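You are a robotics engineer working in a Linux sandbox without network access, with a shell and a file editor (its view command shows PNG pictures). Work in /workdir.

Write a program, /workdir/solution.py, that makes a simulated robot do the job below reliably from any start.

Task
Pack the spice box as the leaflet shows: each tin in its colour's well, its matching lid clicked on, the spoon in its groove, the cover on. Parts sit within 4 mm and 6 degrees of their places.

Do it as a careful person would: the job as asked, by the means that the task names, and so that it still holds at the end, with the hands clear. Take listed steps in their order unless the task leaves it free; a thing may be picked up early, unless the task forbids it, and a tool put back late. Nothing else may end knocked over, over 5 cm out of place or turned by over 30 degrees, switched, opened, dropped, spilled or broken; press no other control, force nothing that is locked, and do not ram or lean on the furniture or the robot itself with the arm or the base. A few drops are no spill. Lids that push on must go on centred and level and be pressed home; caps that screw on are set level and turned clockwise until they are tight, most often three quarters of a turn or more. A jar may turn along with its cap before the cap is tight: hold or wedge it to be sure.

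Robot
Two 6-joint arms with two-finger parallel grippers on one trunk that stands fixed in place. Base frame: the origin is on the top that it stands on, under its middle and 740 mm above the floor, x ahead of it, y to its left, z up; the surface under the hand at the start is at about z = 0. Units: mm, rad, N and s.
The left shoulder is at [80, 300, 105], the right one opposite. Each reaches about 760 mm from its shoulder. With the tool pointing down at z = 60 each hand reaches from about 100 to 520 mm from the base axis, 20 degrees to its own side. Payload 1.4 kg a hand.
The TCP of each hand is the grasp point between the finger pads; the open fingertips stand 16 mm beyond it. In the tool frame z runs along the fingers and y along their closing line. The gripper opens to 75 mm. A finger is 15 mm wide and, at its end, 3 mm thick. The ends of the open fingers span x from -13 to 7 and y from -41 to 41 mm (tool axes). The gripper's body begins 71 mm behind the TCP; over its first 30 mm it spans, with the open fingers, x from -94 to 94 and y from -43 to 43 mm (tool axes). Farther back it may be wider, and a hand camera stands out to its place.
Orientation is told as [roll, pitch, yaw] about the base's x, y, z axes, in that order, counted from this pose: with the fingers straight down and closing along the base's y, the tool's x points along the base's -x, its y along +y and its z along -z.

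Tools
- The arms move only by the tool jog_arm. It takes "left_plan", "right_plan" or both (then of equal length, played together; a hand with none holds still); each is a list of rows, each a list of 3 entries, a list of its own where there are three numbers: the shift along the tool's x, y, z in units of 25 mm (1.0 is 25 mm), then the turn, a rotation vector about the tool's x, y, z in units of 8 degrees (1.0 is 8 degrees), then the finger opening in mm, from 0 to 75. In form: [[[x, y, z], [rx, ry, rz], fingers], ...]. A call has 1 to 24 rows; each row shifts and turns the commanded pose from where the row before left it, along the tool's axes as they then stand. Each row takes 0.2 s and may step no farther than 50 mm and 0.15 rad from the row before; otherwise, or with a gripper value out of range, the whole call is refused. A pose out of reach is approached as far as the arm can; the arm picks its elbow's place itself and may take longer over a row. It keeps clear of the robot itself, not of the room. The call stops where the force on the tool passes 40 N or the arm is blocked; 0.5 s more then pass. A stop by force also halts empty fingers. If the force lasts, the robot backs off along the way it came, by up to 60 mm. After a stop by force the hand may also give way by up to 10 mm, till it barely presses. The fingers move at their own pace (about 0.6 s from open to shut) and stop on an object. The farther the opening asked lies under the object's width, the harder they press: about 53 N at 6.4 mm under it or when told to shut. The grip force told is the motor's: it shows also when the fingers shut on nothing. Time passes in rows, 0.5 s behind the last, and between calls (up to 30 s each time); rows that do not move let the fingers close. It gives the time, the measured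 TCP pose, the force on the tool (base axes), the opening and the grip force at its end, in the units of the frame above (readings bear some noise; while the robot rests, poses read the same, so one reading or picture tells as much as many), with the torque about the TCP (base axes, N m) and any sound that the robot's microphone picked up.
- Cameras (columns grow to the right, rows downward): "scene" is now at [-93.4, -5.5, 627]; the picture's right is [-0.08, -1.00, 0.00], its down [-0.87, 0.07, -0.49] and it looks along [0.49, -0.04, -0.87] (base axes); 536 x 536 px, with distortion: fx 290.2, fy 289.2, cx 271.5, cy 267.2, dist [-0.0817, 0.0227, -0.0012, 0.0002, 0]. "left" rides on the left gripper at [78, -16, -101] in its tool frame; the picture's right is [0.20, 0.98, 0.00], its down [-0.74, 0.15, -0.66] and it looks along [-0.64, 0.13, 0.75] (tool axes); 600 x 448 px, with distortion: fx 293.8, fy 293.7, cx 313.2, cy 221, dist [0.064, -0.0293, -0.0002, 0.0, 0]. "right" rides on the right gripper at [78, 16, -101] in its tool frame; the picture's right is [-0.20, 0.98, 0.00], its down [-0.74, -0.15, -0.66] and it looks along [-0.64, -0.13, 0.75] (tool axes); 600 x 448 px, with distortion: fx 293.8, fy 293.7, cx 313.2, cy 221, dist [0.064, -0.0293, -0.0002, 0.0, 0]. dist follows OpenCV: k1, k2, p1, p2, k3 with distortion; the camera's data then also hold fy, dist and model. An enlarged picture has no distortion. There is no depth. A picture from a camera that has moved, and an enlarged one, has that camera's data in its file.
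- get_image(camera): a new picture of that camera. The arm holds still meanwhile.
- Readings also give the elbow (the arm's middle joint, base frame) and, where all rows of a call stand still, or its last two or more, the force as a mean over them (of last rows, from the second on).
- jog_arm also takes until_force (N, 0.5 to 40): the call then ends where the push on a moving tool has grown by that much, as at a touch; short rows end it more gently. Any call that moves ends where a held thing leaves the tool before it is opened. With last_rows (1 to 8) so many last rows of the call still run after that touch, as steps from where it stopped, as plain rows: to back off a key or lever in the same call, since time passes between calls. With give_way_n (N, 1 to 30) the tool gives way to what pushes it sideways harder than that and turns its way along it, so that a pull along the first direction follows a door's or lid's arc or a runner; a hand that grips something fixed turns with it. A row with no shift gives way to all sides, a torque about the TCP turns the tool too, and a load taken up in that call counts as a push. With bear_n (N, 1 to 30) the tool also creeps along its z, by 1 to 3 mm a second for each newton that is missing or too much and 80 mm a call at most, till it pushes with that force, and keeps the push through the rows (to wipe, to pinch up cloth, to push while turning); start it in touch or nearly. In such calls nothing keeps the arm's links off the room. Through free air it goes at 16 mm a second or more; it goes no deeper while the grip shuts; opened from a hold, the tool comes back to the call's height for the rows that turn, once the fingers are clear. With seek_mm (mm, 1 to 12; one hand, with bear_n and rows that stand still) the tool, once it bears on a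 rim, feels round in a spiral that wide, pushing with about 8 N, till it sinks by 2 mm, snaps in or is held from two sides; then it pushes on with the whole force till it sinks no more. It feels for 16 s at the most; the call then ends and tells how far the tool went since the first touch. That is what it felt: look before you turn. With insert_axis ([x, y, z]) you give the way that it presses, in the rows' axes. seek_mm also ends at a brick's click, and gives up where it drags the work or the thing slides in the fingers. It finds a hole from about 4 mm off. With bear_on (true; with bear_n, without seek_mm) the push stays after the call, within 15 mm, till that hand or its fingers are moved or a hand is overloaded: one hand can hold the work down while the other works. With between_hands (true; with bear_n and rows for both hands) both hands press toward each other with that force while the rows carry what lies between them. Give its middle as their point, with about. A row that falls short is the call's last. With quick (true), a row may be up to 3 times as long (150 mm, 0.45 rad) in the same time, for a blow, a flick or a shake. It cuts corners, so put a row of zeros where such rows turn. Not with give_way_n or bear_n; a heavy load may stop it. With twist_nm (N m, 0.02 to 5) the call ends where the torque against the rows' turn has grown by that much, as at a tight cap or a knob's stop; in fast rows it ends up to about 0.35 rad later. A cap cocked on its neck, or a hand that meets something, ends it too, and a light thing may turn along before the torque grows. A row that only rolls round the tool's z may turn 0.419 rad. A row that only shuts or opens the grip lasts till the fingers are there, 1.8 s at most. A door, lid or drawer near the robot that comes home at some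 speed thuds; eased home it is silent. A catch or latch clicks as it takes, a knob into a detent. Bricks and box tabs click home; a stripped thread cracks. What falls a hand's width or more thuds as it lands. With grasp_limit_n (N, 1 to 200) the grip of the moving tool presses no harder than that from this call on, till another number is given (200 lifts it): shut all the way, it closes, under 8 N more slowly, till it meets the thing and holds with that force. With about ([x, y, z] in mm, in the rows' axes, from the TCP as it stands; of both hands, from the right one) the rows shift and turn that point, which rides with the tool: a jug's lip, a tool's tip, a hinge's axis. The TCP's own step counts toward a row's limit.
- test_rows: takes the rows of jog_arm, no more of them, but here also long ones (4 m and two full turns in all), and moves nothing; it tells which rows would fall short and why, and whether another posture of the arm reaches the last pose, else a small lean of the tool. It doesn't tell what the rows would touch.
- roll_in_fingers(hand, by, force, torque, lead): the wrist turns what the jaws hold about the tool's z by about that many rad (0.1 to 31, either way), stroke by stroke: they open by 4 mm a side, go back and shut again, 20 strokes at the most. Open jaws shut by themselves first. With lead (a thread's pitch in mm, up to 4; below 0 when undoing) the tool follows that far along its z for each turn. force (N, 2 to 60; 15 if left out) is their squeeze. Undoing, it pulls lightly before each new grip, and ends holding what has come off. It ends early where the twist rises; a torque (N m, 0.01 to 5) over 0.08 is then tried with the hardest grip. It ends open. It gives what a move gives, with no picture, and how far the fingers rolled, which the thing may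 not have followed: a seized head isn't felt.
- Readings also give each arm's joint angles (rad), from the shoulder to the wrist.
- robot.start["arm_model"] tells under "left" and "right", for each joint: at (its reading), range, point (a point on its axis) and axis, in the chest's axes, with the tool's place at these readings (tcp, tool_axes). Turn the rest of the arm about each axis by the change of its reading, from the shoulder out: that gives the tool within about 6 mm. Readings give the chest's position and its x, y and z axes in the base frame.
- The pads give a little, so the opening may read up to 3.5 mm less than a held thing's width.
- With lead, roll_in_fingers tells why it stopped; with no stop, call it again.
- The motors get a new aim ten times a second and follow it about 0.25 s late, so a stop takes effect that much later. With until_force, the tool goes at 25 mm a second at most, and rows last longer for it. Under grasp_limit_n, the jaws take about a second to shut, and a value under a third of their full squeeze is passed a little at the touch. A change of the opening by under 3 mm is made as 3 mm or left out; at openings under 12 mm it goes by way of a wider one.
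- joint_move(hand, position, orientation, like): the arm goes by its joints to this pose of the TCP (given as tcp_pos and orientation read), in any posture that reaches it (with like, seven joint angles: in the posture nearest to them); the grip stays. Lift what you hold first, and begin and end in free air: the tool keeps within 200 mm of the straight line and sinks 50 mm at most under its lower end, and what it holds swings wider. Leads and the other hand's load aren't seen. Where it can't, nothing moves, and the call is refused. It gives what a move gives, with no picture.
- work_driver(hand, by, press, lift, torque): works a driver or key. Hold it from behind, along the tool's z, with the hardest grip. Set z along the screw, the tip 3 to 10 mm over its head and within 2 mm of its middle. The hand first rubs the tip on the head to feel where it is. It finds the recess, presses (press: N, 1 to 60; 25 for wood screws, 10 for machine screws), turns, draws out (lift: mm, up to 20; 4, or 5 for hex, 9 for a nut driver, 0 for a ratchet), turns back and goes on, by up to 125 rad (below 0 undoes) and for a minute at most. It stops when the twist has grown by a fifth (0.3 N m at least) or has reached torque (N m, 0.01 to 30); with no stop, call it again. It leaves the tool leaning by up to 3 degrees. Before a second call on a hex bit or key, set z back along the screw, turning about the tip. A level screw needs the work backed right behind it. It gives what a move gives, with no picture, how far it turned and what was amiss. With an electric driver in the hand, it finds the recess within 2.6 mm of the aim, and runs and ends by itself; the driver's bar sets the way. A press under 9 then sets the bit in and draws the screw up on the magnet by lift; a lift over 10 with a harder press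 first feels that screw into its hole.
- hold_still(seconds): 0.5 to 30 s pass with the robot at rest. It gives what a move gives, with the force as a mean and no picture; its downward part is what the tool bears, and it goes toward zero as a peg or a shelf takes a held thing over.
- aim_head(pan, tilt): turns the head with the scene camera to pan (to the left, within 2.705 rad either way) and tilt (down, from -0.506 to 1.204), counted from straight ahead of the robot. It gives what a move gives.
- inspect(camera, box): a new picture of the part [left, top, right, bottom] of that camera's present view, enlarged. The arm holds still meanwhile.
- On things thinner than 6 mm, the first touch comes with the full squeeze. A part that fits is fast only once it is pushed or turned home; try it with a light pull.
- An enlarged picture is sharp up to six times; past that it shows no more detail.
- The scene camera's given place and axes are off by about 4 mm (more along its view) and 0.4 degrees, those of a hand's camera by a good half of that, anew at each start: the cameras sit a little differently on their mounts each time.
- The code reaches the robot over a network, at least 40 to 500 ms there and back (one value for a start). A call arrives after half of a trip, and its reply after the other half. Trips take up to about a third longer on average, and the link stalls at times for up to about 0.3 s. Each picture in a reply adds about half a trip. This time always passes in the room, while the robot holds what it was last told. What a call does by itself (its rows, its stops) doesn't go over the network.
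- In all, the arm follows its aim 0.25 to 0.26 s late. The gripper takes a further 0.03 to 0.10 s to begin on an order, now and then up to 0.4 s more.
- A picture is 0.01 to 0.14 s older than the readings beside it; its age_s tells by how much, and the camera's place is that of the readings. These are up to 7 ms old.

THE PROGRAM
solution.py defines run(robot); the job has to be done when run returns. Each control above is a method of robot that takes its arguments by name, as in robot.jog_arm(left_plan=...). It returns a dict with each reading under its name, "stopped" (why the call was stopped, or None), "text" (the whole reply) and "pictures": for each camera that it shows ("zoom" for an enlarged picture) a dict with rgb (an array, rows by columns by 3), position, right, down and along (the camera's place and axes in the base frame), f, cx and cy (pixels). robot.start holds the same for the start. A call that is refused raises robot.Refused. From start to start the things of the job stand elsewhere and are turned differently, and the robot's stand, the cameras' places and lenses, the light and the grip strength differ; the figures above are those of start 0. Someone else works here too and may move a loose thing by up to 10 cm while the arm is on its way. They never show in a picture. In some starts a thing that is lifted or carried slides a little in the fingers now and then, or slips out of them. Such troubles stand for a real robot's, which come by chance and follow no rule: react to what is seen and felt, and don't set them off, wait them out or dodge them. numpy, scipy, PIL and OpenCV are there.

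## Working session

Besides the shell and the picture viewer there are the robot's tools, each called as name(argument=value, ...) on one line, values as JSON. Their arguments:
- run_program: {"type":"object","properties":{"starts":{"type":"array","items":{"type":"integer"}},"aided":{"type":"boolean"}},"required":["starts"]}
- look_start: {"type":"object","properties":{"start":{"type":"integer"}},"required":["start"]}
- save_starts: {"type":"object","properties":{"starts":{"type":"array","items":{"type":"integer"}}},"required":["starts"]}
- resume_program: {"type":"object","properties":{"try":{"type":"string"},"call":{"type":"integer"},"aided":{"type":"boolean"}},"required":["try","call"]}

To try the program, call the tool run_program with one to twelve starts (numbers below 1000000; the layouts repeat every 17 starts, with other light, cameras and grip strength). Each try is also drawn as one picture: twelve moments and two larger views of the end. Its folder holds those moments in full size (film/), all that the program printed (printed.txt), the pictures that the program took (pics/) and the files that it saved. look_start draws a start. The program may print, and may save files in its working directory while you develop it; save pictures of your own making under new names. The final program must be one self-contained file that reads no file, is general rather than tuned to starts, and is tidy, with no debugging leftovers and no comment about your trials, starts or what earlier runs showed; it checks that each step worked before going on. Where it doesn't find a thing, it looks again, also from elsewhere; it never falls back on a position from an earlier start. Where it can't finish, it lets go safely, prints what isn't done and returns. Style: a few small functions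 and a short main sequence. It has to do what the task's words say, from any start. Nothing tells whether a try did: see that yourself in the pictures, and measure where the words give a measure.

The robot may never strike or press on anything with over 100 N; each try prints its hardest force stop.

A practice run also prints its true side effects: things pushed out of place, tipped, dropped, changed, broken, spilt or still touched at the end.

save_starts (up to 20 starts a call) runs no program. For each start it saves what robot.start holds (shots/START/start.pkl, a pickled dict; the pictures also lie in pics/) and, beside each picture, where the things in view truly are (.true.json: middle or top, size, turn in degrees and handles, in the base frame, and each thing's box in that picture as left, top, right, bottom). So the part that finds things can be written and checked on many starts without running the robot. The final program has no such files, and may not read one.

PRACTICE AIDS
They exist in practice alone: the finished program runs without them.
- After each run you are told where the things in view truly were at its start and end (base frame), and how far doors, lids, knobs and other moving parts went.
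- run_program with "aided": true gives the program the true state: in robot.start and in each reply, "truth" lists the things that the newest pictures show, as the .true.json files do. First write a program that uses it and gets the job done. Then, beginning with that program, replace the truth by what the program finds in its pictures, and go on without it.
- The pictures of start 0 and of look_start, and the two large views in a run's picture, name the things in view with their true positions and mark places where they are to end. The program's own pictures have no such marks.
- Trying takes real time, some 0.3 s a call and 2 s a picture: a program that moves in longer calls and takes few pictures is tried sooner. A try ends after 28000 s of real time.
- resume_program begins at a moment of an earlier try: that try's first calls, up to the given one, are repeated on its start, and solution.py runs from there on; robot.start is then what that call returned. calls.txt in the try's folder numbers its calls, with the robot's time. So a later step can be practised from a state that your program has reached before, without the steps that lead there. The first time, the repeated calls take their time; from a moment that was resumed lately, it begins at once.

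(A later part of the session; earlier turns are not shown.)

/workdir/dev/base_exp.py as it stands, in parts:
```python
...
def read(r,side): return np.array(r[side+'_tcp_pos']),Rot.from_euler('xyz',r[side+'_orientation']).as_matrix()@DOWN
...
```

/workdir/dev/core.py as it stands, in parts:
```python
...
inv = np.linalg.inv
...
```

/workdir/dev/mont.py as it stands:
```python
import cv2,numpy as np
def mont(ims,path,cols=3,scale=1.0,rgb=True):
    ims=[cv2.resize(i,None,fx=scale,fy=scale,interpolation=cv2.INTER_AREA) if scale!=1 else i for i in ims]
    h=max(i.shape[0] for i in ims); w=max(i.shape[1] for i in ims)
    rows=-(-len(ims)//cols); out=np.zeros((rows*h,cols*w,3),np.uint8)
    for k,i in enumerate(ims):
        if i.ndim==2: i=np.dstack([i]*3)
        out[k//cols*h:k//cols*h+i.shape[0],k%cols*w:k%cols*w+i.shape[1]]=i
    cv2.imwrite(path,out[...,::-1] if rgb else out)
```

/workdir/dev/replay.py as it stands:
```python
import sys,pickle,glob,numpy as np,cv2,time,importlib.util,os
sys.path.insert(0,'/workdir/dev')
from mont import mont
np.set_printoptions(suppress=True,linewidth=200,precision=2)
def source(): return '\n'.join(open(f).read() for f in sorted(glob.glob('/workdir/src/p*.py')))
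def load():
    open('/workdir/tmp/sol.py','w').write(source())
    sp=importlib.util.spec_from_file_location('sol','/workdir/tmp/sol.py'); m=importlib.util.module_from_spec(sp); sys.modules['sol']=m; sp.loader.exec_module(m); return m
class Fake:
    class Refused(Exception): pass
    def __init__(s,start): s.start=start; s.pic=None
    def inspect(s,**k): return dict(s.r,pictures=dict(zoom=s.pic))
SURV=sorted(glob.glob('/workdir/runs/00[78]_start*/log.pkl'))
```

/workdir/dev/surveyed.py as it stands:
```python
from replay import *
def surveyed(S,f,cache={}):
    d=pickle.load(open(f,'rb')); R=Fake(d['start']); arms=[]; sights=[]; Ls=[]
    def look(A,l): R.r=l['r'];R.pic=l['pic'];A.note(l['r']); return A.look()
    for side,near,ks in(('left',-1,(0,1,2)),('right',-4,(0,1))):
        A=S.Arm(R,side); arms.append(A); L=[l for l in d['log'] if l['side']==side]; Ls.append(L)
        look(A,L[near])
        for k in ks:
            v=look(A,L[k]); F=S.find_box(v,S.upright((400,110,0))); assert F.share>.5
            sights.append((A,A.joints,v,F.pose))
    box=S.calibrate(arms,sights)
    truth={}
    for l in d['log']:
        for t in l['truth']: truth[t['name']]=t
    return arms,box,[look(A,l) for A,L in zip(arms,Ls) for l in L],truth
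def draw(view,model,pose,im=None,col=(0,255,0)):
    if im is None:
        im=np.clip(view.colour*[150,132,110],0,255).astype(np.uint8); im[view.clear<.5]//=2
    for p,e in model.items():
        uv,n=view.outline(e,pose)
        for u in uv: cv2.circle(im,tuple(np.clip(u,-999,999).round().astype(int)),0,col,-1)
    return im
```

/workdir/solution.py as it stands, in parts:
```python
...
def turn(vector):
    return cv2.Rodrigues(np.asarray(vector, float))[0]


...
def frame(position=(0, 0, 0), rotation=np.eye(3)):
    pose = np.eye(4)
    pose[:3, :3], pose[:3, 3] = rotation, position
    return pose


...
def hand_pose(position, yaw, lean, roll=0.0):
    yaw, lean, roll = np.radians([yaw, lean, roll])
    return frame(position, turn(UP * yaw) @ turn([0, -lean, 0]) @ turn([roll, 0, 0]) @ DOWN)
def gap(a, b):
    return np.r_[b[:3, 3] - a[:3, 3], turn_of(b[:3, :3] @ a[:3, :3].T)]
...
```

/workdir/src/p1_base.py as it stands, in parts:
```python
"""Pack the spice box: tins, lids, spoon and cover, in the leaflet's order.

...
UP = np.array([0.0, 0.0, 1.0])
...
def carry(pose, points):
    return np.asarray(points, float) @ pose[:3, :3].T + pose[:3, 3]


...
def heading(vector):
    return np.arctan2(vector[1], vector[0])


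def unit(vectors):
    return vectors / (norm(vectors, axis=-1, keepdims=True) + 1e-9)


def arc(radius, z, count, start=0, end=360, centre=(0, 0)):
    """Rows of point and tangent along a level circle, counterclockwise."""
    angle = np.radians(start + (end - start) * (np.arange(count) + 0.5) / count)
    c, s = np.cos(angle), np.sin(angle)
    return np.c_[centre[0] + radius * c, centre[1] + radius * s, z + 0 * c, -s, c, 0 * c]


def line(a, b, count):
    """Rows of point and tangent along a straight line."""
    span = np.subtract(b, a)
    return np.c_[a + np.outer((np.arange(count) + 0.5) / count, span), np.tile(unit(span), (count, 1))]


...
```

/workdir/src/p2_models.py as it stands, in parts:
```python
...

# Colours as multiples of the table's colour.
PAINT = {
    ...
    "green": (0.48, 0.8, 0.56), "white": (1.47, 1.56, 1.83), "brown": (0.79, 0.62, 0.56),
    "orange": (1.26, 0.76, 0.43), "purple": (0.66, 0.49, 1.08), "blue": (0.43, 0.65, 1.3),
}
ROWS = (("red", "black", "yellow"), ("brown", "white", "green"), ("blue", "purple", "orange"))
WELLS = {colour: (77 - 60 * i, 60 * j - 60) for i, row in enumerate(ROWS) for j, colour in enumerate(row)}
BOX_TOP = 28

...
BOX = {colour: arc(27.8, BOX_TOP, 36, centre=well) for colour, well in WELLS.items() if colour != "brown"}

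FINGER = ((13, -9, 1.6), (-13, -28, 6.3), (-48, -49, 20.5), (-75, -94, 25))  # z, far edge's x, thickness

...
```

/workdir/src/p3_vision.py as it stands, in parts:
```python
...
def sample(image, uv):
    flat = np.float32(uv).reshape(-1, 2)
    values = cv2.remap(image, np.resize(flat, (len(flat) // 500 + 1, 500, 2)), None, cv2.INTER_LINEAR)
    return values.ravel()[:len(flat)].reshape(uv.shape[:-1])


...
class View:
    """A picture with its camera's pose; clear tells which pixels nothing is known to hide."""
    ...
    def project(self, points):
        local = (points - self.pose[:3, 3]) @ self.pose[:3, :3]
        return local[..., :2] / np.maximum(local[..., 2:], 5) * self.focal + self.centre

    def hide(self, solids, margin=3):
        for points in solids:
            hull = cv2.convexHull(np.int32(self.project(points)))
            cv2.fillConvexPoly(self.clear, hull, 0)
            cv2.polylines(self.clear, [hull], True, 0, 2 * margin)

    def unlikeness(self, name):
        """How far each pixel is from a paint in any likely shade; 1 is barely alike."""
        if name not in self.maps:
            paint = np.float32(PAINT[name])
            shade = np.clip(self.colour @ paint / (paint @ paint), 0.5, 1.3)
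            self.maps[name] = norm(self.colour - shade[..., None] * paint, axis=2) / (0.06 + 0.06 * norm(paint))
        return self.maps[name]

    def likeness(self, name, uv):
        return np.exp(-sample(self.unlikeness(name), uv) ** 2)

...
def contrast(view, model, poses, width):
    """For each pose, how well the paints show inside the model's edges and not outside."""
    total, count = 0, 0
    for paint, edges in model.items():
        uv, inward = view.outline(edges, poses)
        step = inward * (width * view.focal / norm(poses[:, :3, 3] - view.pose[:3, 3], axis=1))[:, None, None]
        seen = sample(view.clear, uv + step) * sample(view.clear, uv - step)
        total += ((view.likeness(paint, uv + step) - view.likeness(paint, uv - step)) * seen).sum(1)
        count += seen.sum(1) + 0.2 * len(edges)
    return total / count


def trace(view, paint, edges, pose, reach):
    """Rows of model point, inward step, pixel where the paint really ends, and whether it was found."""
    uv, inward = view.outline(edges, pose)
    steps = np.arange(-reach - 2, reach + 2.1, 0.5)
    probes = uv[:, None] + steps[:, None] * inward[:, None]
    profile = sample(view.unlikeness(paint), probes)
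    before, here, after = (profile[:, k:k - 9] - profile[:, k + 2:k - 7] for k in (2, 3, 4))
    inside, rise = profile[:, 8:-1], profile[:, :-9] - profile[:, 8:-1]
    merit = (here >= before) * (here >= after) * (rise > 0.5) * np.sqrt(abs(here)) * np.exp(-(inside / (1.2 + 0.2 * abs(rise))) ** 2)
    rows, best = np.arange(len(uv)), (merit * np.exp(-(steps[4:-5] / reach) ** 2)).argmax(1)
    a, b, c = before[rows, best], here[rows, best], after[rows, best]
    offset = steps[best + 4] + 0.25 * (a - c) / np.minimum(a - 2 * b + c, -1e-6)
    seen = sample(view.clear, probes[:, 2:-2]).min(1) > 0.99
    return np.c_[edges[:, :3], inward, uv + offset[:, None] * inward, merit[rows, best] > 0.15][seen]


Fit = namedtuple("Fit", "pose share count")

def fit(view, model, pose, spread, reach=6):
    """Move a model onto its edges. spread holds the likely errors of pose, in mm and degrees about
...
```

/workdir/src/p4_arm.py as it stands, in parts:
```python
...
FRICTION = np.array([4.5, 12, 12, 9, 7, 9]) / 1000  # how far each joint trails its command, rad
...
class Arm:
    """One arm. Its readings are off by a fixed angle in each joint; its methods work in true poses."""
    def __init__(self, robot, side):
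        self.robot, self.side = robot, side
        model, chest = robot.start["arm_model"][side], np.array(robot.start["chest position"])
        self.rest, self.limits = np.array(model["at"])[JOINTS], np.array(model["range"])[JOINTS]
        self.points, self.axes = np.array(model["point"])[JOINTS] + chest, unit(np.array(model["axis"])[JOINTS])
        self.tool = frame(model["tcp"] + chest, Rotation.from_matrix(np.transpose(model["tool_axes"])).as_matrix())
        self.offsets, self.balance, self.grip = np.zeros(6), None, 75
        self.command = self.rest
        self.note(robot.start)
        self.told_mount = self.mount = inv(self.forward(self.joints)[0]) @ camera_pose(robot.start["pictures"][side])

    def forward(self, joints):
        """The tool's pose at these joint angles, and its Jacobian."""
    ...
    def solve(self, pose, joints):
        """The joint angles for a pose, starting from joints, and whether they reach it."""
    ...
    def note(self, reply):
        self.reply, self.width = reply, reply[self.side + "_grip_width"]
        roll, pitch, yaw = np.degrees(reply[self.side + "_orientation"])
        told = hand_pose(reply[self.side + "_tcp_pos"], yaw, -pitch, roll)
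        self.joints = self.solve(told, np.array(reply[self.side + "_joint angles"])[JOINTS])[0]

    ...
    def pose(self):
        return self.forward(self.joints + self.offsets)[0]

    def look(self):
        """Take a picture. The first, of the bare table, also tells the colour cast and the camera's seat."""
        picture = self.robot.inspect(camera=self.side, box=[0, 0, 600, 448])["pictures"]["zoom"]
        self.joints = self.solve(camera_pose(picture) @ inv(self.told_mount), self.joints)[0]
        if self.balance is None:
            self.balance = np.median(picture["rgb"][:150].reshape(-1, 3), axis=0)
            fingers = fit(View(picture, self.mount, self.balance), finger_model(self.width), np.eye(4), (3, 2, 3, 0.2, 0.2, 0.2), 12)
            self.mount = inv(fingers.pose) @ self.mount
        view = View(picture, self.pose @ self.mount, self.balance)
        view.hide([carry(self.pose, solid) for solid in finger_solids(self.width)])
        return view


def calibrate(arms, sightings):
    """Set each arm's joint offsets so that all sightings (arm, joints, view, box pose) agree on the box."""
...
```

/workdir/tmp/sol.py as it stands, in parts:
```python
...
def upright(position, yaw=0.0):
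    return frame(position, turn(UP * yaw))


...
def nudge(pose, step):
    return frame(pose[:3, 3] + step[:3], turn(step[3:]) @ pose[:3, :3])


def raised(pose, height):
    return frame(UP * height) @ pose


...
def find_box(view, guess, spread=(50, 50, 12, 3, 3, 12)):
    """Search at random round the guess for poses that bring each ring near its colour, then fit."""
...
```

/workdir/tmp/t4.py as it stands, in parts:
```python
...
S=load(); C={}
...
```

```bash
cd /workdir && python - <<'E'
s=open('dev/surveyed.py').read()
s=s.replace("""        for k in ks:
            v=look(A,L[k]); F=S.find_box(v,S.upright((400,110,0))); assert F.share>.5
            sights""","""        for k in range(len(L)):
            v=look(A,L[k]); F=S.find_box(v,S.upright((400,110,0)))
            if VERB: print(side[0],k,f'{F.share:.2f}',F.count,end='|')
            if F.share>.55 and F.count>70: sights""").replace("def surveyed","VERB=os.environ.get('VERB')\ndef surveyed")
open('dev/surveyed.py','w').write(s)
E
VERB=1 python tmp/t4.py | cut -c1-400 | head -12 | awk '{i=index($0,"box err"); if(NR<4) print; else print substr($0,i)}'
```

```text
l 0 0.71 178|l 1 0.76 206|l 2 0.81 216|l 3 0.11 26|l 4 0.71 166|l 5 0.61 111|l 6 0.74 130|r 0 0.71 165|r 1 0.73 206|r 2 0.68 175|r 3 0.66 103|r 4 0.20 29|r 5 0.00 0|start13 box err [-0.12 -1.1  -0.33] 0.4 [-0.73  0.72 -0.81  0.69 -2.62 -2.79] [ 0.51  1.89 -2.94  2.54  3.36 -0.94] 3.8s
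l 0 0.71 169|l 1 0.77 216|l 2 0.79 208|l 3 0.07 15|l 4 0.66 136|l 5 0.64 121|l 6 0.78 130|r 0 0.81 184|r 1 0.69 189|r 2 0.75 182|r 3 0.24 61|r 4 0.11 21|r 5 0.00 0|_start7 box err [-6.1   4.87  0.43] 0.7 [ 0.98  0.67 -0.84  2.31  3.55 -0.22] [-0.68  1.78 -2.29  3.21 -1.12  1.35] 3.4s
l 0 0.74 182|l 1 0.72 196|l 2 0.78 190|l 3 0.12 27|l 4 0.73 158|l 5 0.75 166|l 6 0.75 134|l 7 0.61 112|r 0 0.68 156|r 1 0.72 189|r 2 0.11 31|r 3 0.04 5|r 4 0.14 25|r 5 0.00 0|_start0 box err [-7.07 -1.9  -0.38] -0.4 [ 0.82  0.79 -0.76  1.72  1.26  1.78] [-1.46  2.21 -3.    5.63  0.04 -1.12] 3.3s
box err [-9.56 11.6   0.12] 1.7 [-1.69  0.35 -0.2   3.87  0.09 -1.6 ] [ 1.12  2.14 -2.87  2.44  0.77 -0.23] 3.4s
box err [-6.6   0.65 -0.83] 0.8 [-0.52  0.67 -0.1   1.88 -0.98  1.09] [-0.51  1.3  -1.71  2.71 -0.45 -0.43] 3.4s
box err [ 2.73 -7.3  -0.13] -1.2 [ 1.21  0.34 -0.49 -1.41 -0.35  0.05] [-1.18  1.43 -2.43  3.05  1.37  2.82] 3.6s
box err [-8.58  9.33  0.74] 2.2 [-1.25  0.54 -0.34  3.71  0.39 -2.11] [ 1.59  2.72 -3.81  2.77  2.34 -1.06] 3.4s
box err [-7.07  6.12 -0.18] 1.7 [-1.41  0.64 -0.31  2.64 -0.85  0.07] [ 0.82  1.54 -2.42  1.57 -0.09  1.93] 3.6s
box err [12.02 16.05 -0.71] 2.5 [-1.2   0.27 -0.5  -0.65  3.26  3.09] [ 0.15  4.06 -5.88 -0.12 -1.06 -0.59] 3.5s
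box err [-4.54  3.11 -0.4 ] 1.1 [-0.42  1.13 -0.91  2.25  0.05  0.62] [ 0.43  1.49 -2.5   2.41  0.36  3.09] 3.7s
box err [-16.23   4.12   2.22] 1.0 [-0.24  0.58 -0.34  4.87  1.35  0.7 ] [ 1.04  1.71 -2.39  3.82  1.39  0.84] 3.7s
box err [-2.75 -1.49 -0.25] 0.4 [ 0.49  0.33 -0.37  0.77 -0.13 -3.19] [-0.17  2.02 -2.67  3.03  0.55 -4.2 ] 3.4s
```

```bash
cd /workdir && python - <<'E'
s=open('src/p2_models.py').read()
s=s.replace('''"blue": (0.43, 0.65, 1.3),
}''','''"blue": (0.43, 0.65, 1.3),
    "yellow spice": (1.17, 0.97, 0.38), "black spice": (0.42, 0.43, 0.5), "red spice": (0.85, 0.35, 0.35),
    "green spice": (0.79, 0.96, 0.65), "white spice": (1.17, 1.28, 1.49), "brown spice": (0.69, 0.59, 0.49),
    "orange spice": (0.95, 0.58, 0.35), "purple spice": (0.47, 0.41, 0.5), "blue spice": (1.06, 1.09, 1.13),
}''')
s=s.replace('''FINGER = (''','''def sides(radius, low, high, count):
    """The outline of an upright cylinder's wall, seen from -x."""
    x, y = -0.14 * radius, 0.99 * radius
    return np.r_[line((x, -y, low), (x, -y, high), count), line((x, y, high), (x, y, low), count)]


def tin_model(colour):
    label = np.r_[arc(22.1, 6, 20, 105, 255), arc(22.1, 31, 20, 255, 105), sides(22.1, 8, 29, 8)]
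    return {colour: label, colour + " spice": arc(20.9, 40, 48)}


def lid_model(colour):
    return {colour: np.r_[arc(25, 0, 32, 100, 260), arc(24.7, 9.5, 32, -95, 95), sides(25, 1, 8, 3)]}


FINGER = (''')
open('src/p2_models.py','w').write(s)
s=open('src/p1_base.py').read()
s=s.replace('''    """Rows of point and tangent along a level circle, counterclockwise."""
    angle = np.radians(start + (end - start) * (np.arange(count) + 0.5) / count)
    c, s = np.cos(angle), np.sin(angle)
    return np.c_[centre[0] + radius * c, centre[1] + radius * s, z + 0 * c, -s, c, 0 * c]
''','''    """Rows of point and tangent along a level circle, from one angle in degrees to the other."""
    angle = np.radians(start + (end - start) * (np.arange(count) + 0.5) / count)
    outward = np.c_[np.cos(angle), np.sin(angle), 0 * angle]
    return np.c_[radius * outward + [*centre, z], np.sign(end - start) * np.cross(UP, outward)]
''')
open('src/p1_base.py','w').write(s)
s=open('src/p3_vision.py').read()
s+='''
def facing(view, pose):
    """The same pose of a round thing, spun so that its -x side is toward the camera."""
    return pose @ upright((0, 0, 0), heading(-carry(inv(pose), view.pose[:3, 3])))


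def find_round(view, model, spots):
    """The best fit of a round thing's model among these spots on the table, or None."""
    paint, edges = list(model.items())[-1]
    tops = view.project(spots + UP * edges[:, 2].max())
    spots = spots[view.likeness(paint, tops) * sample(view.clear, tops) > 0.2]
    if len(spots) == 0:
        return None
    poses = np.tile(np.eye(4), (len(spots), 1, 1))
    poses[:, :3, 3], poses[:, :3, 0] = spots, unit((spots - view.pose[:3, 3]) * [1, 1, 0])
    poses[:, :3, 1] = np.cross(UP, poses[:, :3, 0])
    scores = contrast(view, {paint: edges[::2] for paint, edges in model.items()}, poses, 4)
    found = fit(view, model, poses[scores.argmax()], (10, 10, 3, 0.3, 0.3, 0.01))
    return found, contrast(view, model, found.pose[None], 2.5)[0]

'''
open('src/p3_vision.py','w').write(s)
E
cat > tmp/t5.py <<'E'
import sys; sys.path.insert(0,'dev')
from surveyed import *
S=load()
if not os.path.exists('tmp/surv.pkl') or len(sys.argv)>1:
    out=[]
    for f in SURV:
        arms,box,views,truth=surveyed(S,f)
        for v in views: v.maps={}; v.colour=v.colour.astype(np.float16); v.clear=v.clear.astype(np.uint8)
        out.append((f,box,views,truth))
    pickle.dump(out,open('tmp/surv.pkl','wb'))
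D=pickle.load(open('tmp/surv.pkl','rb'))
G=np.array([(x,y,0) for x in range(70,720,4) for y in range(-450,450,4)],float)
rec=[];C={};crops={}
t0=time.time()
for f,box,views,truth in D:
    tb=truth['spice box']; T=box@S.inv(S.upright((*tb['centre'][:2],0),np.radians(tb['yaw']+90)))
    tp={(n.split()[0],'lid' if 'lid' in n else 'tin'):S.carry(T,[*t['centre'][:2],0]) for n,t in truth.items() if 'tin' in n}
    b=S.carry(S.inv(box),G); G2=G[(abs(b[:,0])>135)|(abs(b[:,1])>120)]
    for vi,v in enumerate(views):
        v.colour=v.colour.astype(np.float32); v.clear=v.clear.astype(np.float32)
        v.hide([S.carry(box,[(x,y,z) for x in(-115,115) for y in(-97,97) for z in(0,28)])],0)
        g=G2[np.linalg.norm(G2-v.pose[:3,3],axis=1)<420]
        for c in S.WELLS:
            for kind,M in(('tin',S.tin_model(c)),('lid',S.lid_model(c))):
                r=S.find_round(v,M,g); p=tp.get((c,kind))
                vis=p is not None and np.linalg.norm(p-v.pose[:3,3])<400 and S.sample(v.clear,v.project(p+S.arc(25,20,12)[:,:3])).mean()>.8
                if r is None: rec.append((c,kind,vis,False,0,0,0,0,0)); continue
                F,sc=r; ok=p is not None and np.linalg.norm(F.pose[:2,3]-p[:2])<25
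                if p is None: ok=None
                rec.append((c,kind,vis,ok,F.share,F.count,sc,F.pose[2,3],np.linalg.norm(F.pose[:3,3]-v.pose[:3,3])))
                u=v.project(F.pose[:3,3]+[0,0,15]).astype(int); im=cv2.getRectSubPix(draw(v,M,F.pose),(110,110),tuple(map(float,u)))
                cv2.putText(im,f'{c[:3]} {kind} {F.share:.2f} {sc:.2f}',(1,10),0,.35,(255,255,255)); crops[len(rec)-1]=im
                if ok and F.share>.4:
                    for k,pts in ([('lid',S.arc(16,10,20,60,300)),('side',S.arc(25,5,20,140,220))] if kind=='lid' else [('label',np.r_[S.arc(22,11,20,120,240),S.arc(22,26,20,120,240)]),('spice',S.arc(8,37,20))]):
                        uv=v.project(S.carry(F.pose,pts[:,:3])); k_=S.sample(v.clear,uv)>.99
                        if k_.mean()>.8: C.setdefault((c,k),[]).append(np.median([S.sample(v.colour[...,j].copy(),uv[k_]) for j in range(3)],axis=1))
        v.maps={}; v.colour=None
print(time.time()-t0)
for c in S.WELLS:
  for kind in('tin','lid'):
    R=[r for r in rec if r[:2]==(c,kind)]; g=np.array([r[4:] for r in R if r[3] and r[2]]).reshape(-1,5); b=np.array([r[4:] for r in R if r[3] is not None and not r[3]])
    pc=lambda a,q:np.percentile(a,q) if len(a) else 0
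    print(f'{c:7}{kind} vis',sum(r[2] for r in R),'hit',len(g),'share',pc(g[:,0],[10,50]),'sc',pc(g[:,2],[10,50]),'z',pc(g[:,3],[10,50,90]),'| false share',pc(b[:,0],[90,100]),'sc',pc(b[:,2],[90,100]))
pickle.dump((rec,crops,C),open('tmp/det.pkl','wb'))
for c,x in sorted(C.items()):
    x=np.array(x); m=np.median(x,0); sh=x@m/(m@m); print(c,len(x),m,'sh',np.percentile(sh,[3,97]),'res',np.percentile(np.linalg.norm(x-sh[:,None]*m,axis=1),[90]))
E
python tmp/t5.py new
```

```text
78.33831286430359
red    tin vis 38 hit 38 share [0.83 0.88] sc [0.47 0.51] z [-2.41 -1.49  0.11] | false share [0.31 0.82] sc [0.16 0.29]
red    lid vis 12 hit 11 share [0.93 0.97] sc [0.51 0.55] z [-6.45 -5.61 -4.07] | false share [0.58 0.99] sc [0.39 0.42]
black  tin vis 22 hit 22 share [0.64 0.73] sc [0.35 0.47] z [2.28 3.13 5.41] | false share [0.7 1. ] sc [0.3 0.4]
black  lid vis 36 hit 28 share [0.96 1.  ] sc [0.65 0.7 ] z [-3.65 -2.46 -0.97] | false share [0.66 1.  ] sc [0.46 0.57]
yellow tin vis 63 hit 63 share [0.72 0.82] sc [0.5  0.55] z [-2.01 -0.44  1.27] | false share [0.35 0.6 ] sc [0.1  0.24]
yellow lid vis 21 hit 19 share [0.84 0.91] sc [0.56 0.65] z [-1.36  0.51  2.17] | false share [0.54 0.94] sc [0.32 0.4 ]
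brown  tin vis 41 hit 41 share [0.76 0.8 ] sc [0.48 0.53] z [-0.34  0.57  1.79] | false share [0.38 1.  ] sc [0.2  0.25]Traceback (most recent call last):
  File "/workdir/tmp/t5.py", line 43, in <module>
    print(f'{c:7}{kind} vis',sum(r[2] for r in R),'hit',len(g),'share',pc(g[:,0],[10,50]),'sc',pc(g[:,2],[10,50]),'z',pc(g[:,3],[10,50,90]),'| false share',pc(b[:,0],[90,100]),'sc',pc(b[:,2],[90,100]))
                                                                                                                                                               ~^^^^^
IndexError: too many indices for array: array is 1-dimensional, but 2 were indexed
```

```bash
cd /workdir && sed -i 's/ if r\[3\] is not None and not r\[3\]\])$/ if r[3] is not None and not r[3]]).reshape(-1,5)/; s/^for c in S.WELLS:$/pickle.dump((rec,crops,C),open("tmp\/det.pkl","wb"))\nfor c in S.WELLS:/' tmp/t5.py && python tmp/t5.py | tail -n +9
cat > tmp/t6.py <<'E'
import sys; sys.path.insert(0,'dev')
from replay import *
rec,crops,C=pickle.load(open('tmp/det.pkl','rb'))
bad=sorted([i for i,r in enumerate(rec) if not r[3] and i in crops and r[5]>25],key=lambda i:-rec[i][6]*rec[i][4])
mont([crops[i] for i in bad[:72]],'tmp/a.png',12,1.2)
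E
python tmp/t6.py
```

```text
brown  lid vis 0 hit 0 share 0 sc 0 z 0 | false share 0 sc 0
white  tin vis 17 hit 17 share [0.33 0.44] sc [0.17 0.24] z [0.62 2.02 4.85] | false share [0.31 0.38] sc [0.22 0.29]
white  lid vis 4 hit 4 share [0.48 0.75] sc [0.27 0.3 ] z [-2.67 -1.57 -0.35] | false share [0.47 0.6 ] sc [0.3 0.4]
green  tin vis 20 hit 20 share [0.79 0.84] sc [0.51 0.56] z [-0.75  1.71  2.82] | false share [0.48 0.64] sc [0.15 0.17]
green  lid vis 16 hit 16 share [0.99 1.  ] sc [0.56 0.67] z [-0.92  1.84  3.48] | false share [0.97 1.  ] sc [0.16 0.47]
blue   tin vis 16 hit 15 share [0.34 0.4 ] sc [0.2  0.25] z [-0.23  0.49  1.08] | false share [0.24 0.47] sc [0.17 0.24]
blue   lid vis 0 hit 0 share 0 sc 0 z 0 | false share [0. 0.] sc [0. 0.]
purple tin vis 40 hit 39 share [0.84 0.89] sc [0.5 0.6] z [-1.32 -0.41  0.97] | false share [0.54 0.61] sc [0.31 0.35]
purple lid vis 0 hit 0 share 0 sc 0 z 0 | false share [0. 0.] sc [0. 0.]
orange tin vis 11 hit 11 share [0.69 0.84] sc [0.49 0.53] z [4.33 6.14 8.75] | false share [0.29 0.91] sc [0.13 0.23]
orange lid vis 0 hit 0 share 0 sc 0 z 0 | false share 0 sc 0
('black', 'label') 22 [0.24 0.23 0.23] sh [0.82 1.21] res [0.02]
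('black', 'lid') 35 [0.36 0.38 0.45] sh [0.9  1.13] res [0.02]
('black', 'side') 34 [0.21 0.2  0.18] sh [0.85 1.27] res [0.02]
('black', 'spice') 22 [0.42 0.43 0.49] sh [0.86 1.14] res [0.01]
('blue', 'label') 10 [0.24 0.41 0.83] sh [0.84 1.19] res [0.05]
('blue', 'spice') 10 [1.24 1.3  1.37] sh [0.88 1.11] res [0.03]
('brown', 'label') 44 [0.58 0.45 0.37] sh [0.89 1.28] res [0.03]
('brown', 'spice') 42 [0.72 0.61 0.51] sh [0.88 1.07] res [0.02]
('green', 'label') 25 [0.33 0.57 0.41] sh [0.85 1.34] res [0.08]
('green', 'lid') 20 [0.35 0.75 0.47] sh [0.82 1.19] res [0.13]
('green', 'side') 21 [0.27 0.47 0.31] sh [0.63 1.43] res [0.03]
('green', 'spice') 27 [0.84 1.04 0.7 ] sh [0.9  1.12] res [0.02]
('orange', 'label') 11 [0.62 0.37 0.18] sh [0.92 1.32] res [0.05]
('orange', 'spice') 12 [0.99 0.59 0.36] sh [0.85 1.24] res [0.02]
('purple', 'label') 50 [0.43 0.32 0.7 ] sh [0.69 1.33] res [0.08]
('purple', 'spice') 47 [0.48 0.42 0.5 ] sh [0.9  1.07] res [0.01]
('red', 'label') 53 [0.76 0.26 0.26] sh [0.83 1.29] res [0.07]
('red', 'lid') 13 [1.07 0.34 0.4 ] sh [0.95 1.04] res [0.03]
('red', 'side') 15 [0.48 0.18 0.16] sh [0.91 1.73] res [0.07]
('red', 'spice') 62 [1.06 0.42 0.41] sh [0.81 1.07] res [0.02]
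('white', 'label') 15 [0.61 0.61 0.65] sh [0.65 1.56] res [0.04]
('white', 'lid') 8 [1.32 1.43 1.69] sh [0.88 1.1 ] res [0.03]
('white', 'side') 8 [0.84 0.91 1.05] sh [0.85 1.05] res [0.02]
('white', 'spice') 20 [1.46 1.62 1.93] sh [0.83 1.09] res [0.07]
('yellow', 'label') 71 [0.96 0.88 0.26] sh [0.82 1.22] res [0.06]
('yellow', 'lid') 20 [1.26 1.19 0.55] sh [0.83 1.23] res [0.08]
('yellow', 'side') 16 [0.68 0.59 0.23] sh [0.83 1.21] res [0.07]
('yellow', 'spice') 64 [1.32 1.07 0.38] sh [0.89 1.15] res [0.03]
```

View /workdir/tmp/a.png

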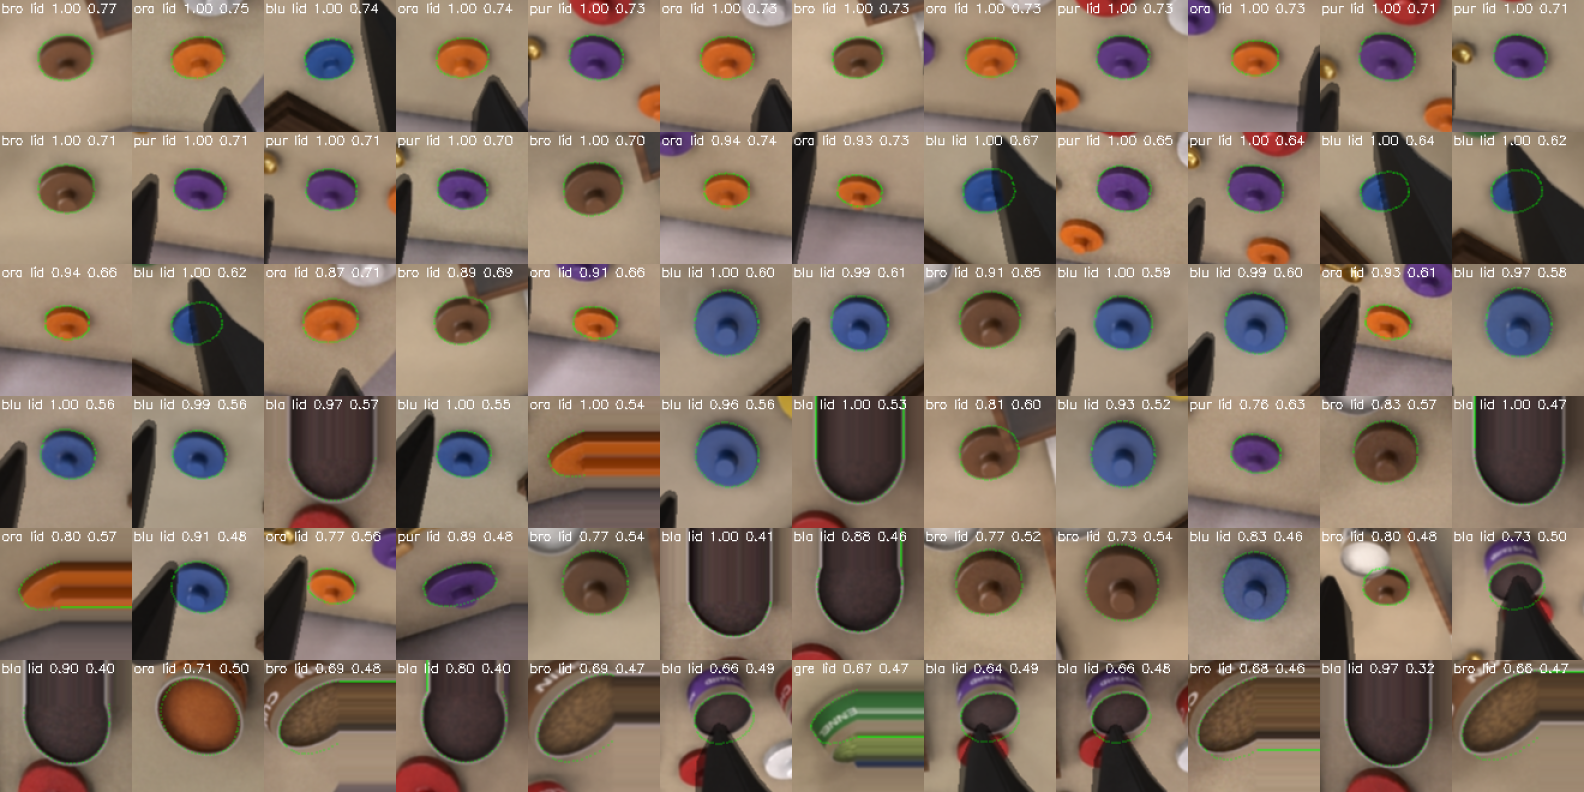

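```bash
cd /workdir && python - <<'E'
s=open('src/p2_models.py').read()
a=s.index('# Colours as'); b=s.index('ROWS =')
s=s[:a]+'''# Paints are multiples of the table's colour. For each set: faces that look up, walls, the spice.
SETS = {
    "red": ((1.0, 0.35, 0.38), (0.62, 0.22, 0.21), (0.92, 0.37, 0.36)),
    "black": ((0.34, 0.35, 0.4), (0.22, 0.21, 0.2), (0.37, 0.38, 0.43)),
    "yellow": ((1.2, 1.12, 0.5), (0.82, 0.73, 0.24), (1.16, 0.94, 0.34)),
    "brown": ((0.7, 0.54, 0.48), (0.48, 0.36, 0.3), (0.63, 0.54, 0.45)),
    "white": ((1.45, 1.57, 1.85), (0.75, 0.78, 0.87), (1.4, 1.55, 1.85)),
    "green": ((0.37, 0.72, 0.47), (0.28, 0.52, 0.34), (0.74, 0.92, 0.62)),
    "blue": ((0.37, 0.59, 1.22), (0.22, 0.36, 0.72), (1.6, 1.68, 1.78)),
    "purple": ((0.6, 0.43, 1.02), (0.38, 0.27, 0.6), (0.42, 0.37, 0.44)),
    "orange": ((1.18, 0.69, 0.37), (0.66, 0.39, 0.19), (0.92, 0.55, 0.33)),
}
PAINT = {"table": (1, 1, 1), "wood": (0.81, 0.63, 0.56), "finger": (0.3, 0.33, 0.38)}
PAINT.update({colour + part: paint for colour in SETS for part, paint in zip(("", " wall", " spice"), SETS[colour])})
'''+s[b:]
s=s.replace('return {colour: label, colour','return {colour + " wall": label, colour')
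s=s.replace('''    return {colour: np.r_[arc(25, 0, 32, 100, 260), arc(24.7, 9.5, 32, -95, 95), sides(25, 1, 8, 3)]}''','''    return {colour + " wall": np.r_[arc(25, 0, 32, 100, 260), sides(25, 1, 8, 3)], colour: arc(24.7, 9.5, 32, -90, 90)}''')
open('src/p2_models.py','w').write(s)
s=open('src/p3_vision.py').read()
s=s.replace("0.5, 1.3)","0.55, 1.5)")
s=s.replace("    return values.ravel()[:len(flat)].reshape(uv.shape[:-1])","    return values.reshape(-1, *image.shape[2:])[:len(flat)].reshape(*uv.shape[:-1], *image.shape[2:])")
s=s.replace("count += seen.sum(1) + 0.2 * len(edges)","count += (seen.sum(1) + len(edges)) / 2")
a=s.index('    profile = sample(view.unl'); b=s.index('Fit = named')
s=s[:a]+'''    colours, unlike = sample(view.colour, probes), sample(view.unlikeness(paint), probes)
    change = norm(colours[:, 4:-2] - colours[:, 2:-4], axis=2)
    before, here, after = change[:, :-2], change[:, 1:-1], change[:, 2:]
    inside, rise = unlike[:, 8:], unlike[:, :-8] - unlike[:, 8:]
    merit = (here >= before) * (here >= after) * np.clip(rise, 0, 2) * np.exp(-(inside / (1.2 + 0.2 * abs(rise))) ** 2)
    best = np.arange(len(uv)), (merit * np.exp(-(steps[4:-4] / reach) ** 2)).argmax(1)
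    bend = np.minimum(before[best] - 2 * here[best] + after[best], -1e-6)
    offset = steps[best[1] + 4] + 0.25 * (before[best] - after[best]) / bend
    seen = sample(view.clear, probes[:, 2:-2]).min(1) > 0.99
    return np.c_[edges[:, :3], inward, uv + offset[:, None] * inward, merit[best] > 0.2][seen]


'''+s[b:]
open('src/p3_vision.py','w').write(s)
s=open('tmp/t5.py').read()
s=s.replace("if ok and F.share>.4:","if (ok and F.share>.4) or (ok is None and F.share>.9 and sc>.5):").replace("for c,x in sorted(C.items()):","for c,x in sorted(C.items()):\n  if c[1] in('lid','side') and c[0] in('brown','blue','purple','orange'):")
open('tmp/t5.py','w').write(s)
E
python tmp/t5.py new
```

```text
84.1836211681366
red    tin vis 38 hit 38 share [0.79 0.85] sc [0.52 0.59] z [-3.37 -2.42 -0.54] | false share [0.31 0.73] sc [0.19 0.35]
red    lid vis 12 hit 10 share [0.92 0.97] sc [0.71 0.77] z [-7.72 -6.54 -5.21] | false share [0.51 0.9 ] sc [0.32 0.53]
black  tin vis 22 hit 22 share [0.77 0.8 ] sc [0.6  0.65] z [-2.24 -0.69  0.63] | false share [0.7 1. ] sc [0.37 0.41]
black  lid vis 36 hit 34 share [0.97 1.  ] sc [0.77 0.83] z [-6.76 -5.61 -3.42] | false share [0.61 1.  ] sc [0.42 0.55]
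yellow tin vis 63 hit 63 share [0.76 0.84] sc [0.61 0.66] z [-3.28 -1.24  0.62] | false share [0.42 0.85] sc [0.11 0.19]
yellow lid vis 20 hit 18 share [0.72 0.86] sc [0.65 0.72] z [-3.08 -1.29 -0.23] | false share [0.56 0.97] sc [0.41 0.48]
brown  tin vis 41 hit 41 share [0.75 0.84] sc [0.61 0.67] z [-2.41 -0.75  0.55] | false share [0.43 0.96] sc [0.24 0.35]
brown  lid vis 0 hit 0 share 0 sc 0 z 0 | false share 0 sc 0
white  tin vis 17 hit 17 share [0.37 0.6 ] sc [0.16 0.28] z [0.05 1.29 5.66] | false share [0.4  0.47] sc [0.23 0.26]
white  lid vis 4 hit 4 share [0.57 0.59] sc [0.3  0.37] z [-2.48 -0.71  0.84] | false share [0.46 0.69] sc [0.25 0.33]
green  tin vis 20 hit 20 share [0.78 0.82] sc [0.6  0.63] z [-0.27  1.54  2.74] | false share [0.44 0.63] sc [0.14 0.24]
green  lid vis 16 hit 16 share [0.97 1.  ] sc [0.65 0.92] z [-1.5   0.21  1.52] | false share [0.22 1.  ] sc [0.06 0.45]
blue   tin vis 17 hit 17 share [0.36 0.44] sc [0.12 0.24] z [-1.67 -1.08 -0.09] | false share [0.21 0.34] sc [0.16 0.18]
blue   lid vis 0 hit 0 share 0 sc 0 z 0 | false share [0. 0.] sc [0. 0.]
purple tin vis 39 hit 38 share [0.76 0.82] sc [0.61 0.67] z [-2.97 -1.9  -0.28] | false share [0.73 0.85] sc [0.39 0.45]
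purple lid vis 0 hit 0 share 0 sc 0 z 0 | false share [0. 0.] sc [0. 0.]
orange tin vis 11 hit 11 share [0.73 0.84] sc [0.55 0.66] z [3.14 3.99 5.54] | false share [0.29 0.89] sc [0.17 0.26]
orange lid vis 0 hit 0 share 0 sc 0 z 0 | false share [0. 0.] sc [0. 0.]
('blue', 'lid') 11 [0.44 0.64 1.26] sh [0.95 1.05] res [0.07]
('blue', 'side') 12 [0.21 0.26 0.44] sh [0.94 1.57] res [0.03]
('brown', 'lid') 9 [0.69 0.54 0.48] sh [0.91 1.08] res [0.04]
('brown', 'side') 9 [0.36 0.29 0.22] sh [0.84 1.29] res [0.02]
('orange', 'lid') 3 [1.33 0.72 0.31] sh [0.96 1.01] res [0.03]
('orange', 'side') 3 [0.84 0.47 0.18] sh [0.9  1.04] res [0.02]
('purple', 'lid') 11 [0.6  0.43 1.12] sh [0.81 1.03] res [0.03]
('purple', 'side') 11 [0.34 0.24 0.56] sh [0.81 1.08] res [0.02]
```

```bash
cd /workdir && python - <<'E'
s=open('src/p3_vision.py').read()
s=s.replace("/ (0.06 + 0.06 * norm(paint))","/ (0.06 + 0.4 * paint.std())")
open('src/p3_vision.py','w').write(s)
s=open('src/p2_models.py').read()
s=s.replace("(1.6, 1.68, 1.78)","(1.85, 1.95, 2.08)").replace("(0.6, 0.43, 1.02)","(0.58, 0.42, 1.05)").replace("(1.18, 0.69, 0.37)","(1.2, 0.68, 0.33)")
open('src/p2_models.py','w').write(s)
s=open('src/p4_arm.py').read()
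s=s.replace("        self.command = self.rest\n","        self.command, self.goal, self.lead, self.adrift = self.tool, self.rest, np.zeros(6), False\n")
s=s.replace('''    def look(self):
        """Take a picture. The first, of the bare table, also tells the colour cast and the camera's seat."""
        picture = self.robot.inspect(camera=self.side, box=[0, 0, 600, 448])["pictures"]["zoom"]
''','''    def reaches(self, *poses):
        """Whether all poses are in reach with the elbow still bent and no joint at its stop."""
        for pose in poses:
            bearing = heading(pose[:3, 3] - self.points[0])
            joints, reached = self.solve(pose, np.r_[-bearing, self.rest[1:]])
            if not reached or joints[2] < 0.45 or abs(joints - self.offsets - self.limits.T).min() < 0.03:
                return False
        return True

    def send(self, rows, **options):
        for first in range(0, len(rows), 24):
            self.note(self.robot.jog_arm(**{self.side + "_plan": rows[first:first + 24]}, **options))
            if options or self.reply["stopped"]:
                self.adrift, self.goal = True, self.joints
                self.command = self.forward(self.joints + FRICTION * self.lead)[0]
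                break

    def move(self, *poses, stride=30, **options):
        """Go in straight lines through the poses; each joint is led by what friction holds it back."""
        rows = []
        for pose in poses:
            start = self.forward(self.goal + self.offsets)[0]
            way = gap(start, pose)
            count = int(max(norm(way[:3]) / stride, norm(way[3:]) / 0.1)) + 1
            for k in range(1, count + 1):
                goal = self.solve(nudge(start, way * k / count), self.goal + self.offsets)[0] - self.offsets
                self.lead, self.goal = np.clip(self.lead + (goal - self.goal) / 0.001, -0.75, 0.75), goal
                command = self.forward(goal + FRICTION * self.lead)[0]
                step, self.command = gap(np.eye(4), inv(self.command) @ command), command
                rows.append([list(step[:3] / 25), list(np.degrees(step[3:]) / 8), self.grip])
        self.send(rows, **options)

    def stay(self, rows, grip=None, **options):
        self.grip = self.grip if grip is None else grip
        self.send([[[0, 0, 0], [0, 0, 0], self.grip]] * rows, **options)

    def anchor(self):
        """After a touch the commanded pose is unknown: set it anew, in free air."""
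        if self.adrift:
            angles = Rotation.from_matrix(self.command[:3, :3] @ np.diag([-1, 1, -1])).as_euler("xyz")
            self.note(self.robot.joint_move(hand=self.side, position=list(self.command[:3, 3]), orientation=list(angles)))
            self.adrift = False

    def look(self, box=(0, 0, 600, 448)):
        """Take a picture. The first, of the bare table, also tells the colour cast and the camera's seat."""
        picture = self.robot.inspect(camera=self.side, box=list(box))["pictures"]["zoom"]
''')
open('src/p4_arm.py','w').write(s)
E
cat > dev/tail.py <<'E'


# ======== development wrappers (not part of the final program)
import pickle as _pk, sys as _sys, traceback as _tb, time as _time
np.set_printoptions(suppress=True, linewidth=200, precision=2)
LOG = []
_OUT = open("out.txt", "w")
_T = [0.0]
def say(*a):
    print(f"{_T[0]:6.1f}", *[f"{x:.2f}" if isinstance(x, float) else x for x in a], file=_OUT, flush=True)
class _Proxy:
    def __init__(s, r): s._r = r; s.start = r.start; s.Refused = r.Refused; s.n = 0; s.truth = None
    def __getattr__(s, name):
        def call(**k):
            r = getattr(s._r, name)(**k); s.n += 1
            _T[0] = r.get("t", _T[0])
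            if r.get("truth"): s.truth = r["truth"]
            odd = {a: b for a, b in r.items() if not a.startswith(("left_", "right_", "chest", "left joints", "right joints")) and a not in ("text", "t", "pictures", "truth") and b is not None}
            if odd and name != "inspect": say("   >", s.n, name, {a: b for a, b in k.items() if "plan" not in a}, odd)
            return r
        return call
_vinit = View.__init__
def _vi(s, picture, pose, balance, *a, **k):
    _vinit(s, picture, pose, balance, *a, **k); s.id = len(LOG)
    LOG.append(dict(pic=dict(picture, rgb=cv2.imencode(".png", picture["rgb"])[1]), pose=pose, balance=balance, t=_T[0], fits=[]))
View.__init__ = _vi
_fit = fit
def fit(view, model, pose, spread, *a, **k):
    F = _fit(view, model, pose, spread, *a, **k)
    LOG[view.id]["fits"].append(dict(model=model, prior=pose, spread=spread, pose=F.pose, share=F.share, count=F.count, clear=cv2.imencode(".png", np.uint8(view.clear))[1]))
    return F
_run = run
def run(robot):
    try: _run(_Proxy(robot))
    except Exception: say(_tb.format_exc()); print("CRASH", _tb.format_exc()[-300:])
    _pk.dump(LOG, open("log.pkl", "wb"))
E
cat > dev/build.sh <<'E'
#!/bin/bash
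# build.sh [experiment.py]  -> solution.py with the development wrappers;  build.sh final -> the plain program
cd /workdir
if [ "$1" = final ]; then python -c "import sys;sys.path.insert(0,'dev');import replay;open('solution.py','w').write(replay.source())"
else python -c "import sys;sys.path.insert(0,'dev');import replay;open('solution.py','w').write(replay.source())"; cat $1 dev/tail.py >> solution.py </dev/null; fi
python -m py_compile solution.py && wc -l solution.py
E
chmod +x dev/build.sh
cat > dev/e1.py <<'E'
ZOOM=(163,70,463,294)
G=np.array([(x,y,0) for x in range(70,720,4) for y in range(-450,450,4)],float)
def grasp_pose(p,yaw,lean,z,back):
    return hand_pose(p*[1,1,0]+UP*(p[2]+z)-back*np.array([np.cos(np.radians(yaw)),np.sin(np.radians(yaw)),0]),yaw,lean)
def tilt(P): return np.degrees(P[:2,2])
def solid(P,r,z0,z1): return carry(P,np.r_[arc(r,z0,16),arc(r,z1,16)][:,:3])
def pick(A,model,p,yaw,z,back,opening,r,h):
    A.grip=opening
    A.move(raised(A.pose,max(0,130-A.pose[2,3])),grasp_pose(p*[1,1,0]+UP*100,yaw,20,z,back),grasp_pose(p+UP*45,yaw,20,z,back))
    v=A.look(); F,sc=find_round(v,model,G[norm(G-p,axis=1)<40]); say('hover',F.pose[:3,3],F.share,F.count,sc)
    v=A.look((163,20,463,244)); F=fit(v,model,F.pose,(3,3,3,.3,.3,.01)); say('hover zoom',F.pose[:3,3],F.share,F.count)
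    g=grasp_pose(F.pose[:3,3],yaw,20,z,back)
    A.move(raised(g,30),g,stride=15)
    v=A.look(ZOOM); F=fit(v,model,facing(v,F.pose),(3,3,3,.3,.3,.01),10); say('down',F.pose[:3,3],F.share,F.count,'err',gap(g,A.pose)[:3])
    A.stay(1,grip=0); say('shut',A.width,A.reply[A.side+'_grasp_force'],gap(g,A.pose)[:3])
    H=inv(A.pose)@F.pose
    v=A.look(ZOOM); F=fit(v,model,facing(v,F.pose),(3,3,3,5,5,.01),12); say('held',F.pose[:3,3],tilt(F.pose),F.share,F.count)
    H=inv(A.pose)@F.pose
    A.move(raised(g,h))
    v=A.look(ZOOM); F=fit(v,model,facing(v,A.pose@H),(3,3,3,5,5,.01),10); H2=inv(A.pose)@F.pose; say('lifted',H[:3,3],H2[:3,3],tilt(F.pose),F.share,F.count,'err',gap(raised(g,h),A.pose)[:3])
    return H2
def aimed(A,H,target,yaw):
    P=hand_pose((0,0,0),yaw,20); ax=(P@H)[:3,2]; P=frame((0,0,0),turn(np.cross(ax,UP)))@P
    return frame(target-(P@H)[:3,3])@P
def run(robot):
    L=Arm(robot,'left'); R=Arm(robot,'right')
    L.move(hand_pose((330,250,180),-20,10),hand_pose((170,130,180),-58,5)); L.look()
    S=[];views=[]
    for p,yaw,lean in (((330,200,170),-20,10),((340,110,170),0,15),((400,150,150),-60,20),((300,330,200),5,10)):
        L.move(hand_pose(p,yaw,lean)); v=L.look(); F=find_box(v,upright((400,110,0))); say('box',F.share,F.count)
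        if F.share>.55: S.append((L,L.joints,v,F.pose))
    box=calibrate([L,R],S); say('box',box[:3,3],np.degrees(L.offsets))
    L.move(hand_pose((330,330,170),5,10)); v=L.look(); g=G[(G[:,1]>box[1,3]+140)&(G[:,0]<560)]
    red=find_round(v,tin_model('red'),g)[0].pose[:3,3]; yel=find_round(v,tin_model('yellow'),g)[0].pose[:3,3]
    L.move(hand_pose((440,290,170),0,20)); v=L.look()
    rl=find_round(v,lid_model('red'),G[norm(G-[510,275,0],axis=1)<50])[0].pose[:3,3]
    yl=S and None
    L.move(hand_pose((170,200,150),-45,10)); v=L.look()
    yl=find_round(v,lid_model('yellow'),G[norm(G-[205,185,0],axis=1)<60])[0].pose[:3,3]
    say(red,yel,rl,yl)
    az=lambda p:np.degrees(heading(p-L.points[0]))
    seat={}
    for c,p in (('red',red),('yellow',yel)):
        M=tin_model(c); H=pick(L,M,p,az(p),42,5,70,22,60)
        w=carry(box,[*WELLS[c],0]); yaw=az(w)
        L.move(aimed(L,H,w+UP*60,yaw),aimed(L,H,w+UP*38,yaw))
        for k in range(3):
            v=L.look(ZOOM); F=fit(v,M,facing(v,L.pose@H),(3,3,3,5,5,.01),10); H=inv(L.pose)@F.pose
            v.hide([solid(F.pose,22,0,40)]); B=fit(v,BOX,box,(3,3,2,.2,.2,.5),10); w=carry(B.pose,[*WELLS[c],0])
            say('align',H[:3,3],tilt(F.pose),F.share,F.count,'box',B.share,B.count,gap(box,B.pose)[:3],'off',F.pose[:3,3]-w)
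            if k<2: L.move(aimed(L,H,w+UP*33,yaw))
        for z in (24,15,6,3):
            L.move(aimed(L,H,w+UP*z,yaw),stride=4); v=L.look(ZOOM); say('ins',z,(L.pose@H)[:3,3]-w,L.reply['left_wrist_force'])
        L.stay(1,grip=50); L.move(raised(L.pose,35)); v=L.look(ZOOM)
        F=fit(v,{c+' spice':M[c+' spice']},facing(v,upright(w+UP*6)),(3,3,3,2,2,.01),12); say('seated',F.pose[:3,3]-w,tilt(F.pose),F.share); seat[c]=F.pose
    for c,p in (('red',rl),('yellow',yl)):
        M=lid_model(c); H=pick(L,M,p,az(p),29,4,40,25,70)
        w=seat[c][:3,3]+UP*40; yaw=az(w)
        L.move(aimed(L,H,w+UP*30,yaw),aimed(L,H,w+UP*18,yaw))
        v=L.look(ZOOM); F=fit(v,M,facing(v,L.pose@H),(3,3,3,5,5,.01),10); H=inv(L.pose)@F.pose
        v.hide([solid(F.pose,25,0,10)]); T=fit(v,{c+' spice':tin_model(c)[c+' spice']},facing(v,seat[c]),(2,2,1,.3,.3,.01),10); w=T.pose[:3,3]+UP*40
        say('align',H[:3,3],tilt(F.pose),F.share,F.count,'tin',T.share,T.count,gap(seat[c],T.pose)[:3],'off',F.pose[:3,3]-w)
        for z in (6,3,0,-3,-6):
            L.move(aimed(L,H,w+UP*z,yaw),stride=4); v=L.look(ZOOM); F=fit(v,M,facing(v,L.pose@H),(3,3,3,5,5,.01),10)
            say('ins',z,(L.pose@H)[:3,3]-w,F.pose[:3,3]-w,tilt(F.pose),L.reply['left_wrist_force'])
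        L.stay(10,bear_n=28,insert_axis=list(-L.pose[2,:3])); say(L.reply['text'].replace('\n',' | ')[:900])
        v=L.look(ZOOM); F=fit(v,M,facing(v,L.pose@H),(3,3,3,5,5,.01),10); say('pressed',(L.pose@H)[:3,3]-w,F.pose[:3,3]-w,tilt(F.pose))
        L.stay(1,grip=35); L.move(raised(L.pose,35)); L.anchor(); v=L.look(ZOOM)
        F=fit(v,M,facing(v,F.pose),(3,3,3,5,5,.01),10); say('left',F.pose[:3,3]-w,tilt(F.pose),F.share)
    L.move(raised(L.pose,40))
E
dev/build.sh dev/e1.py
```

```text
530 solution.py
```

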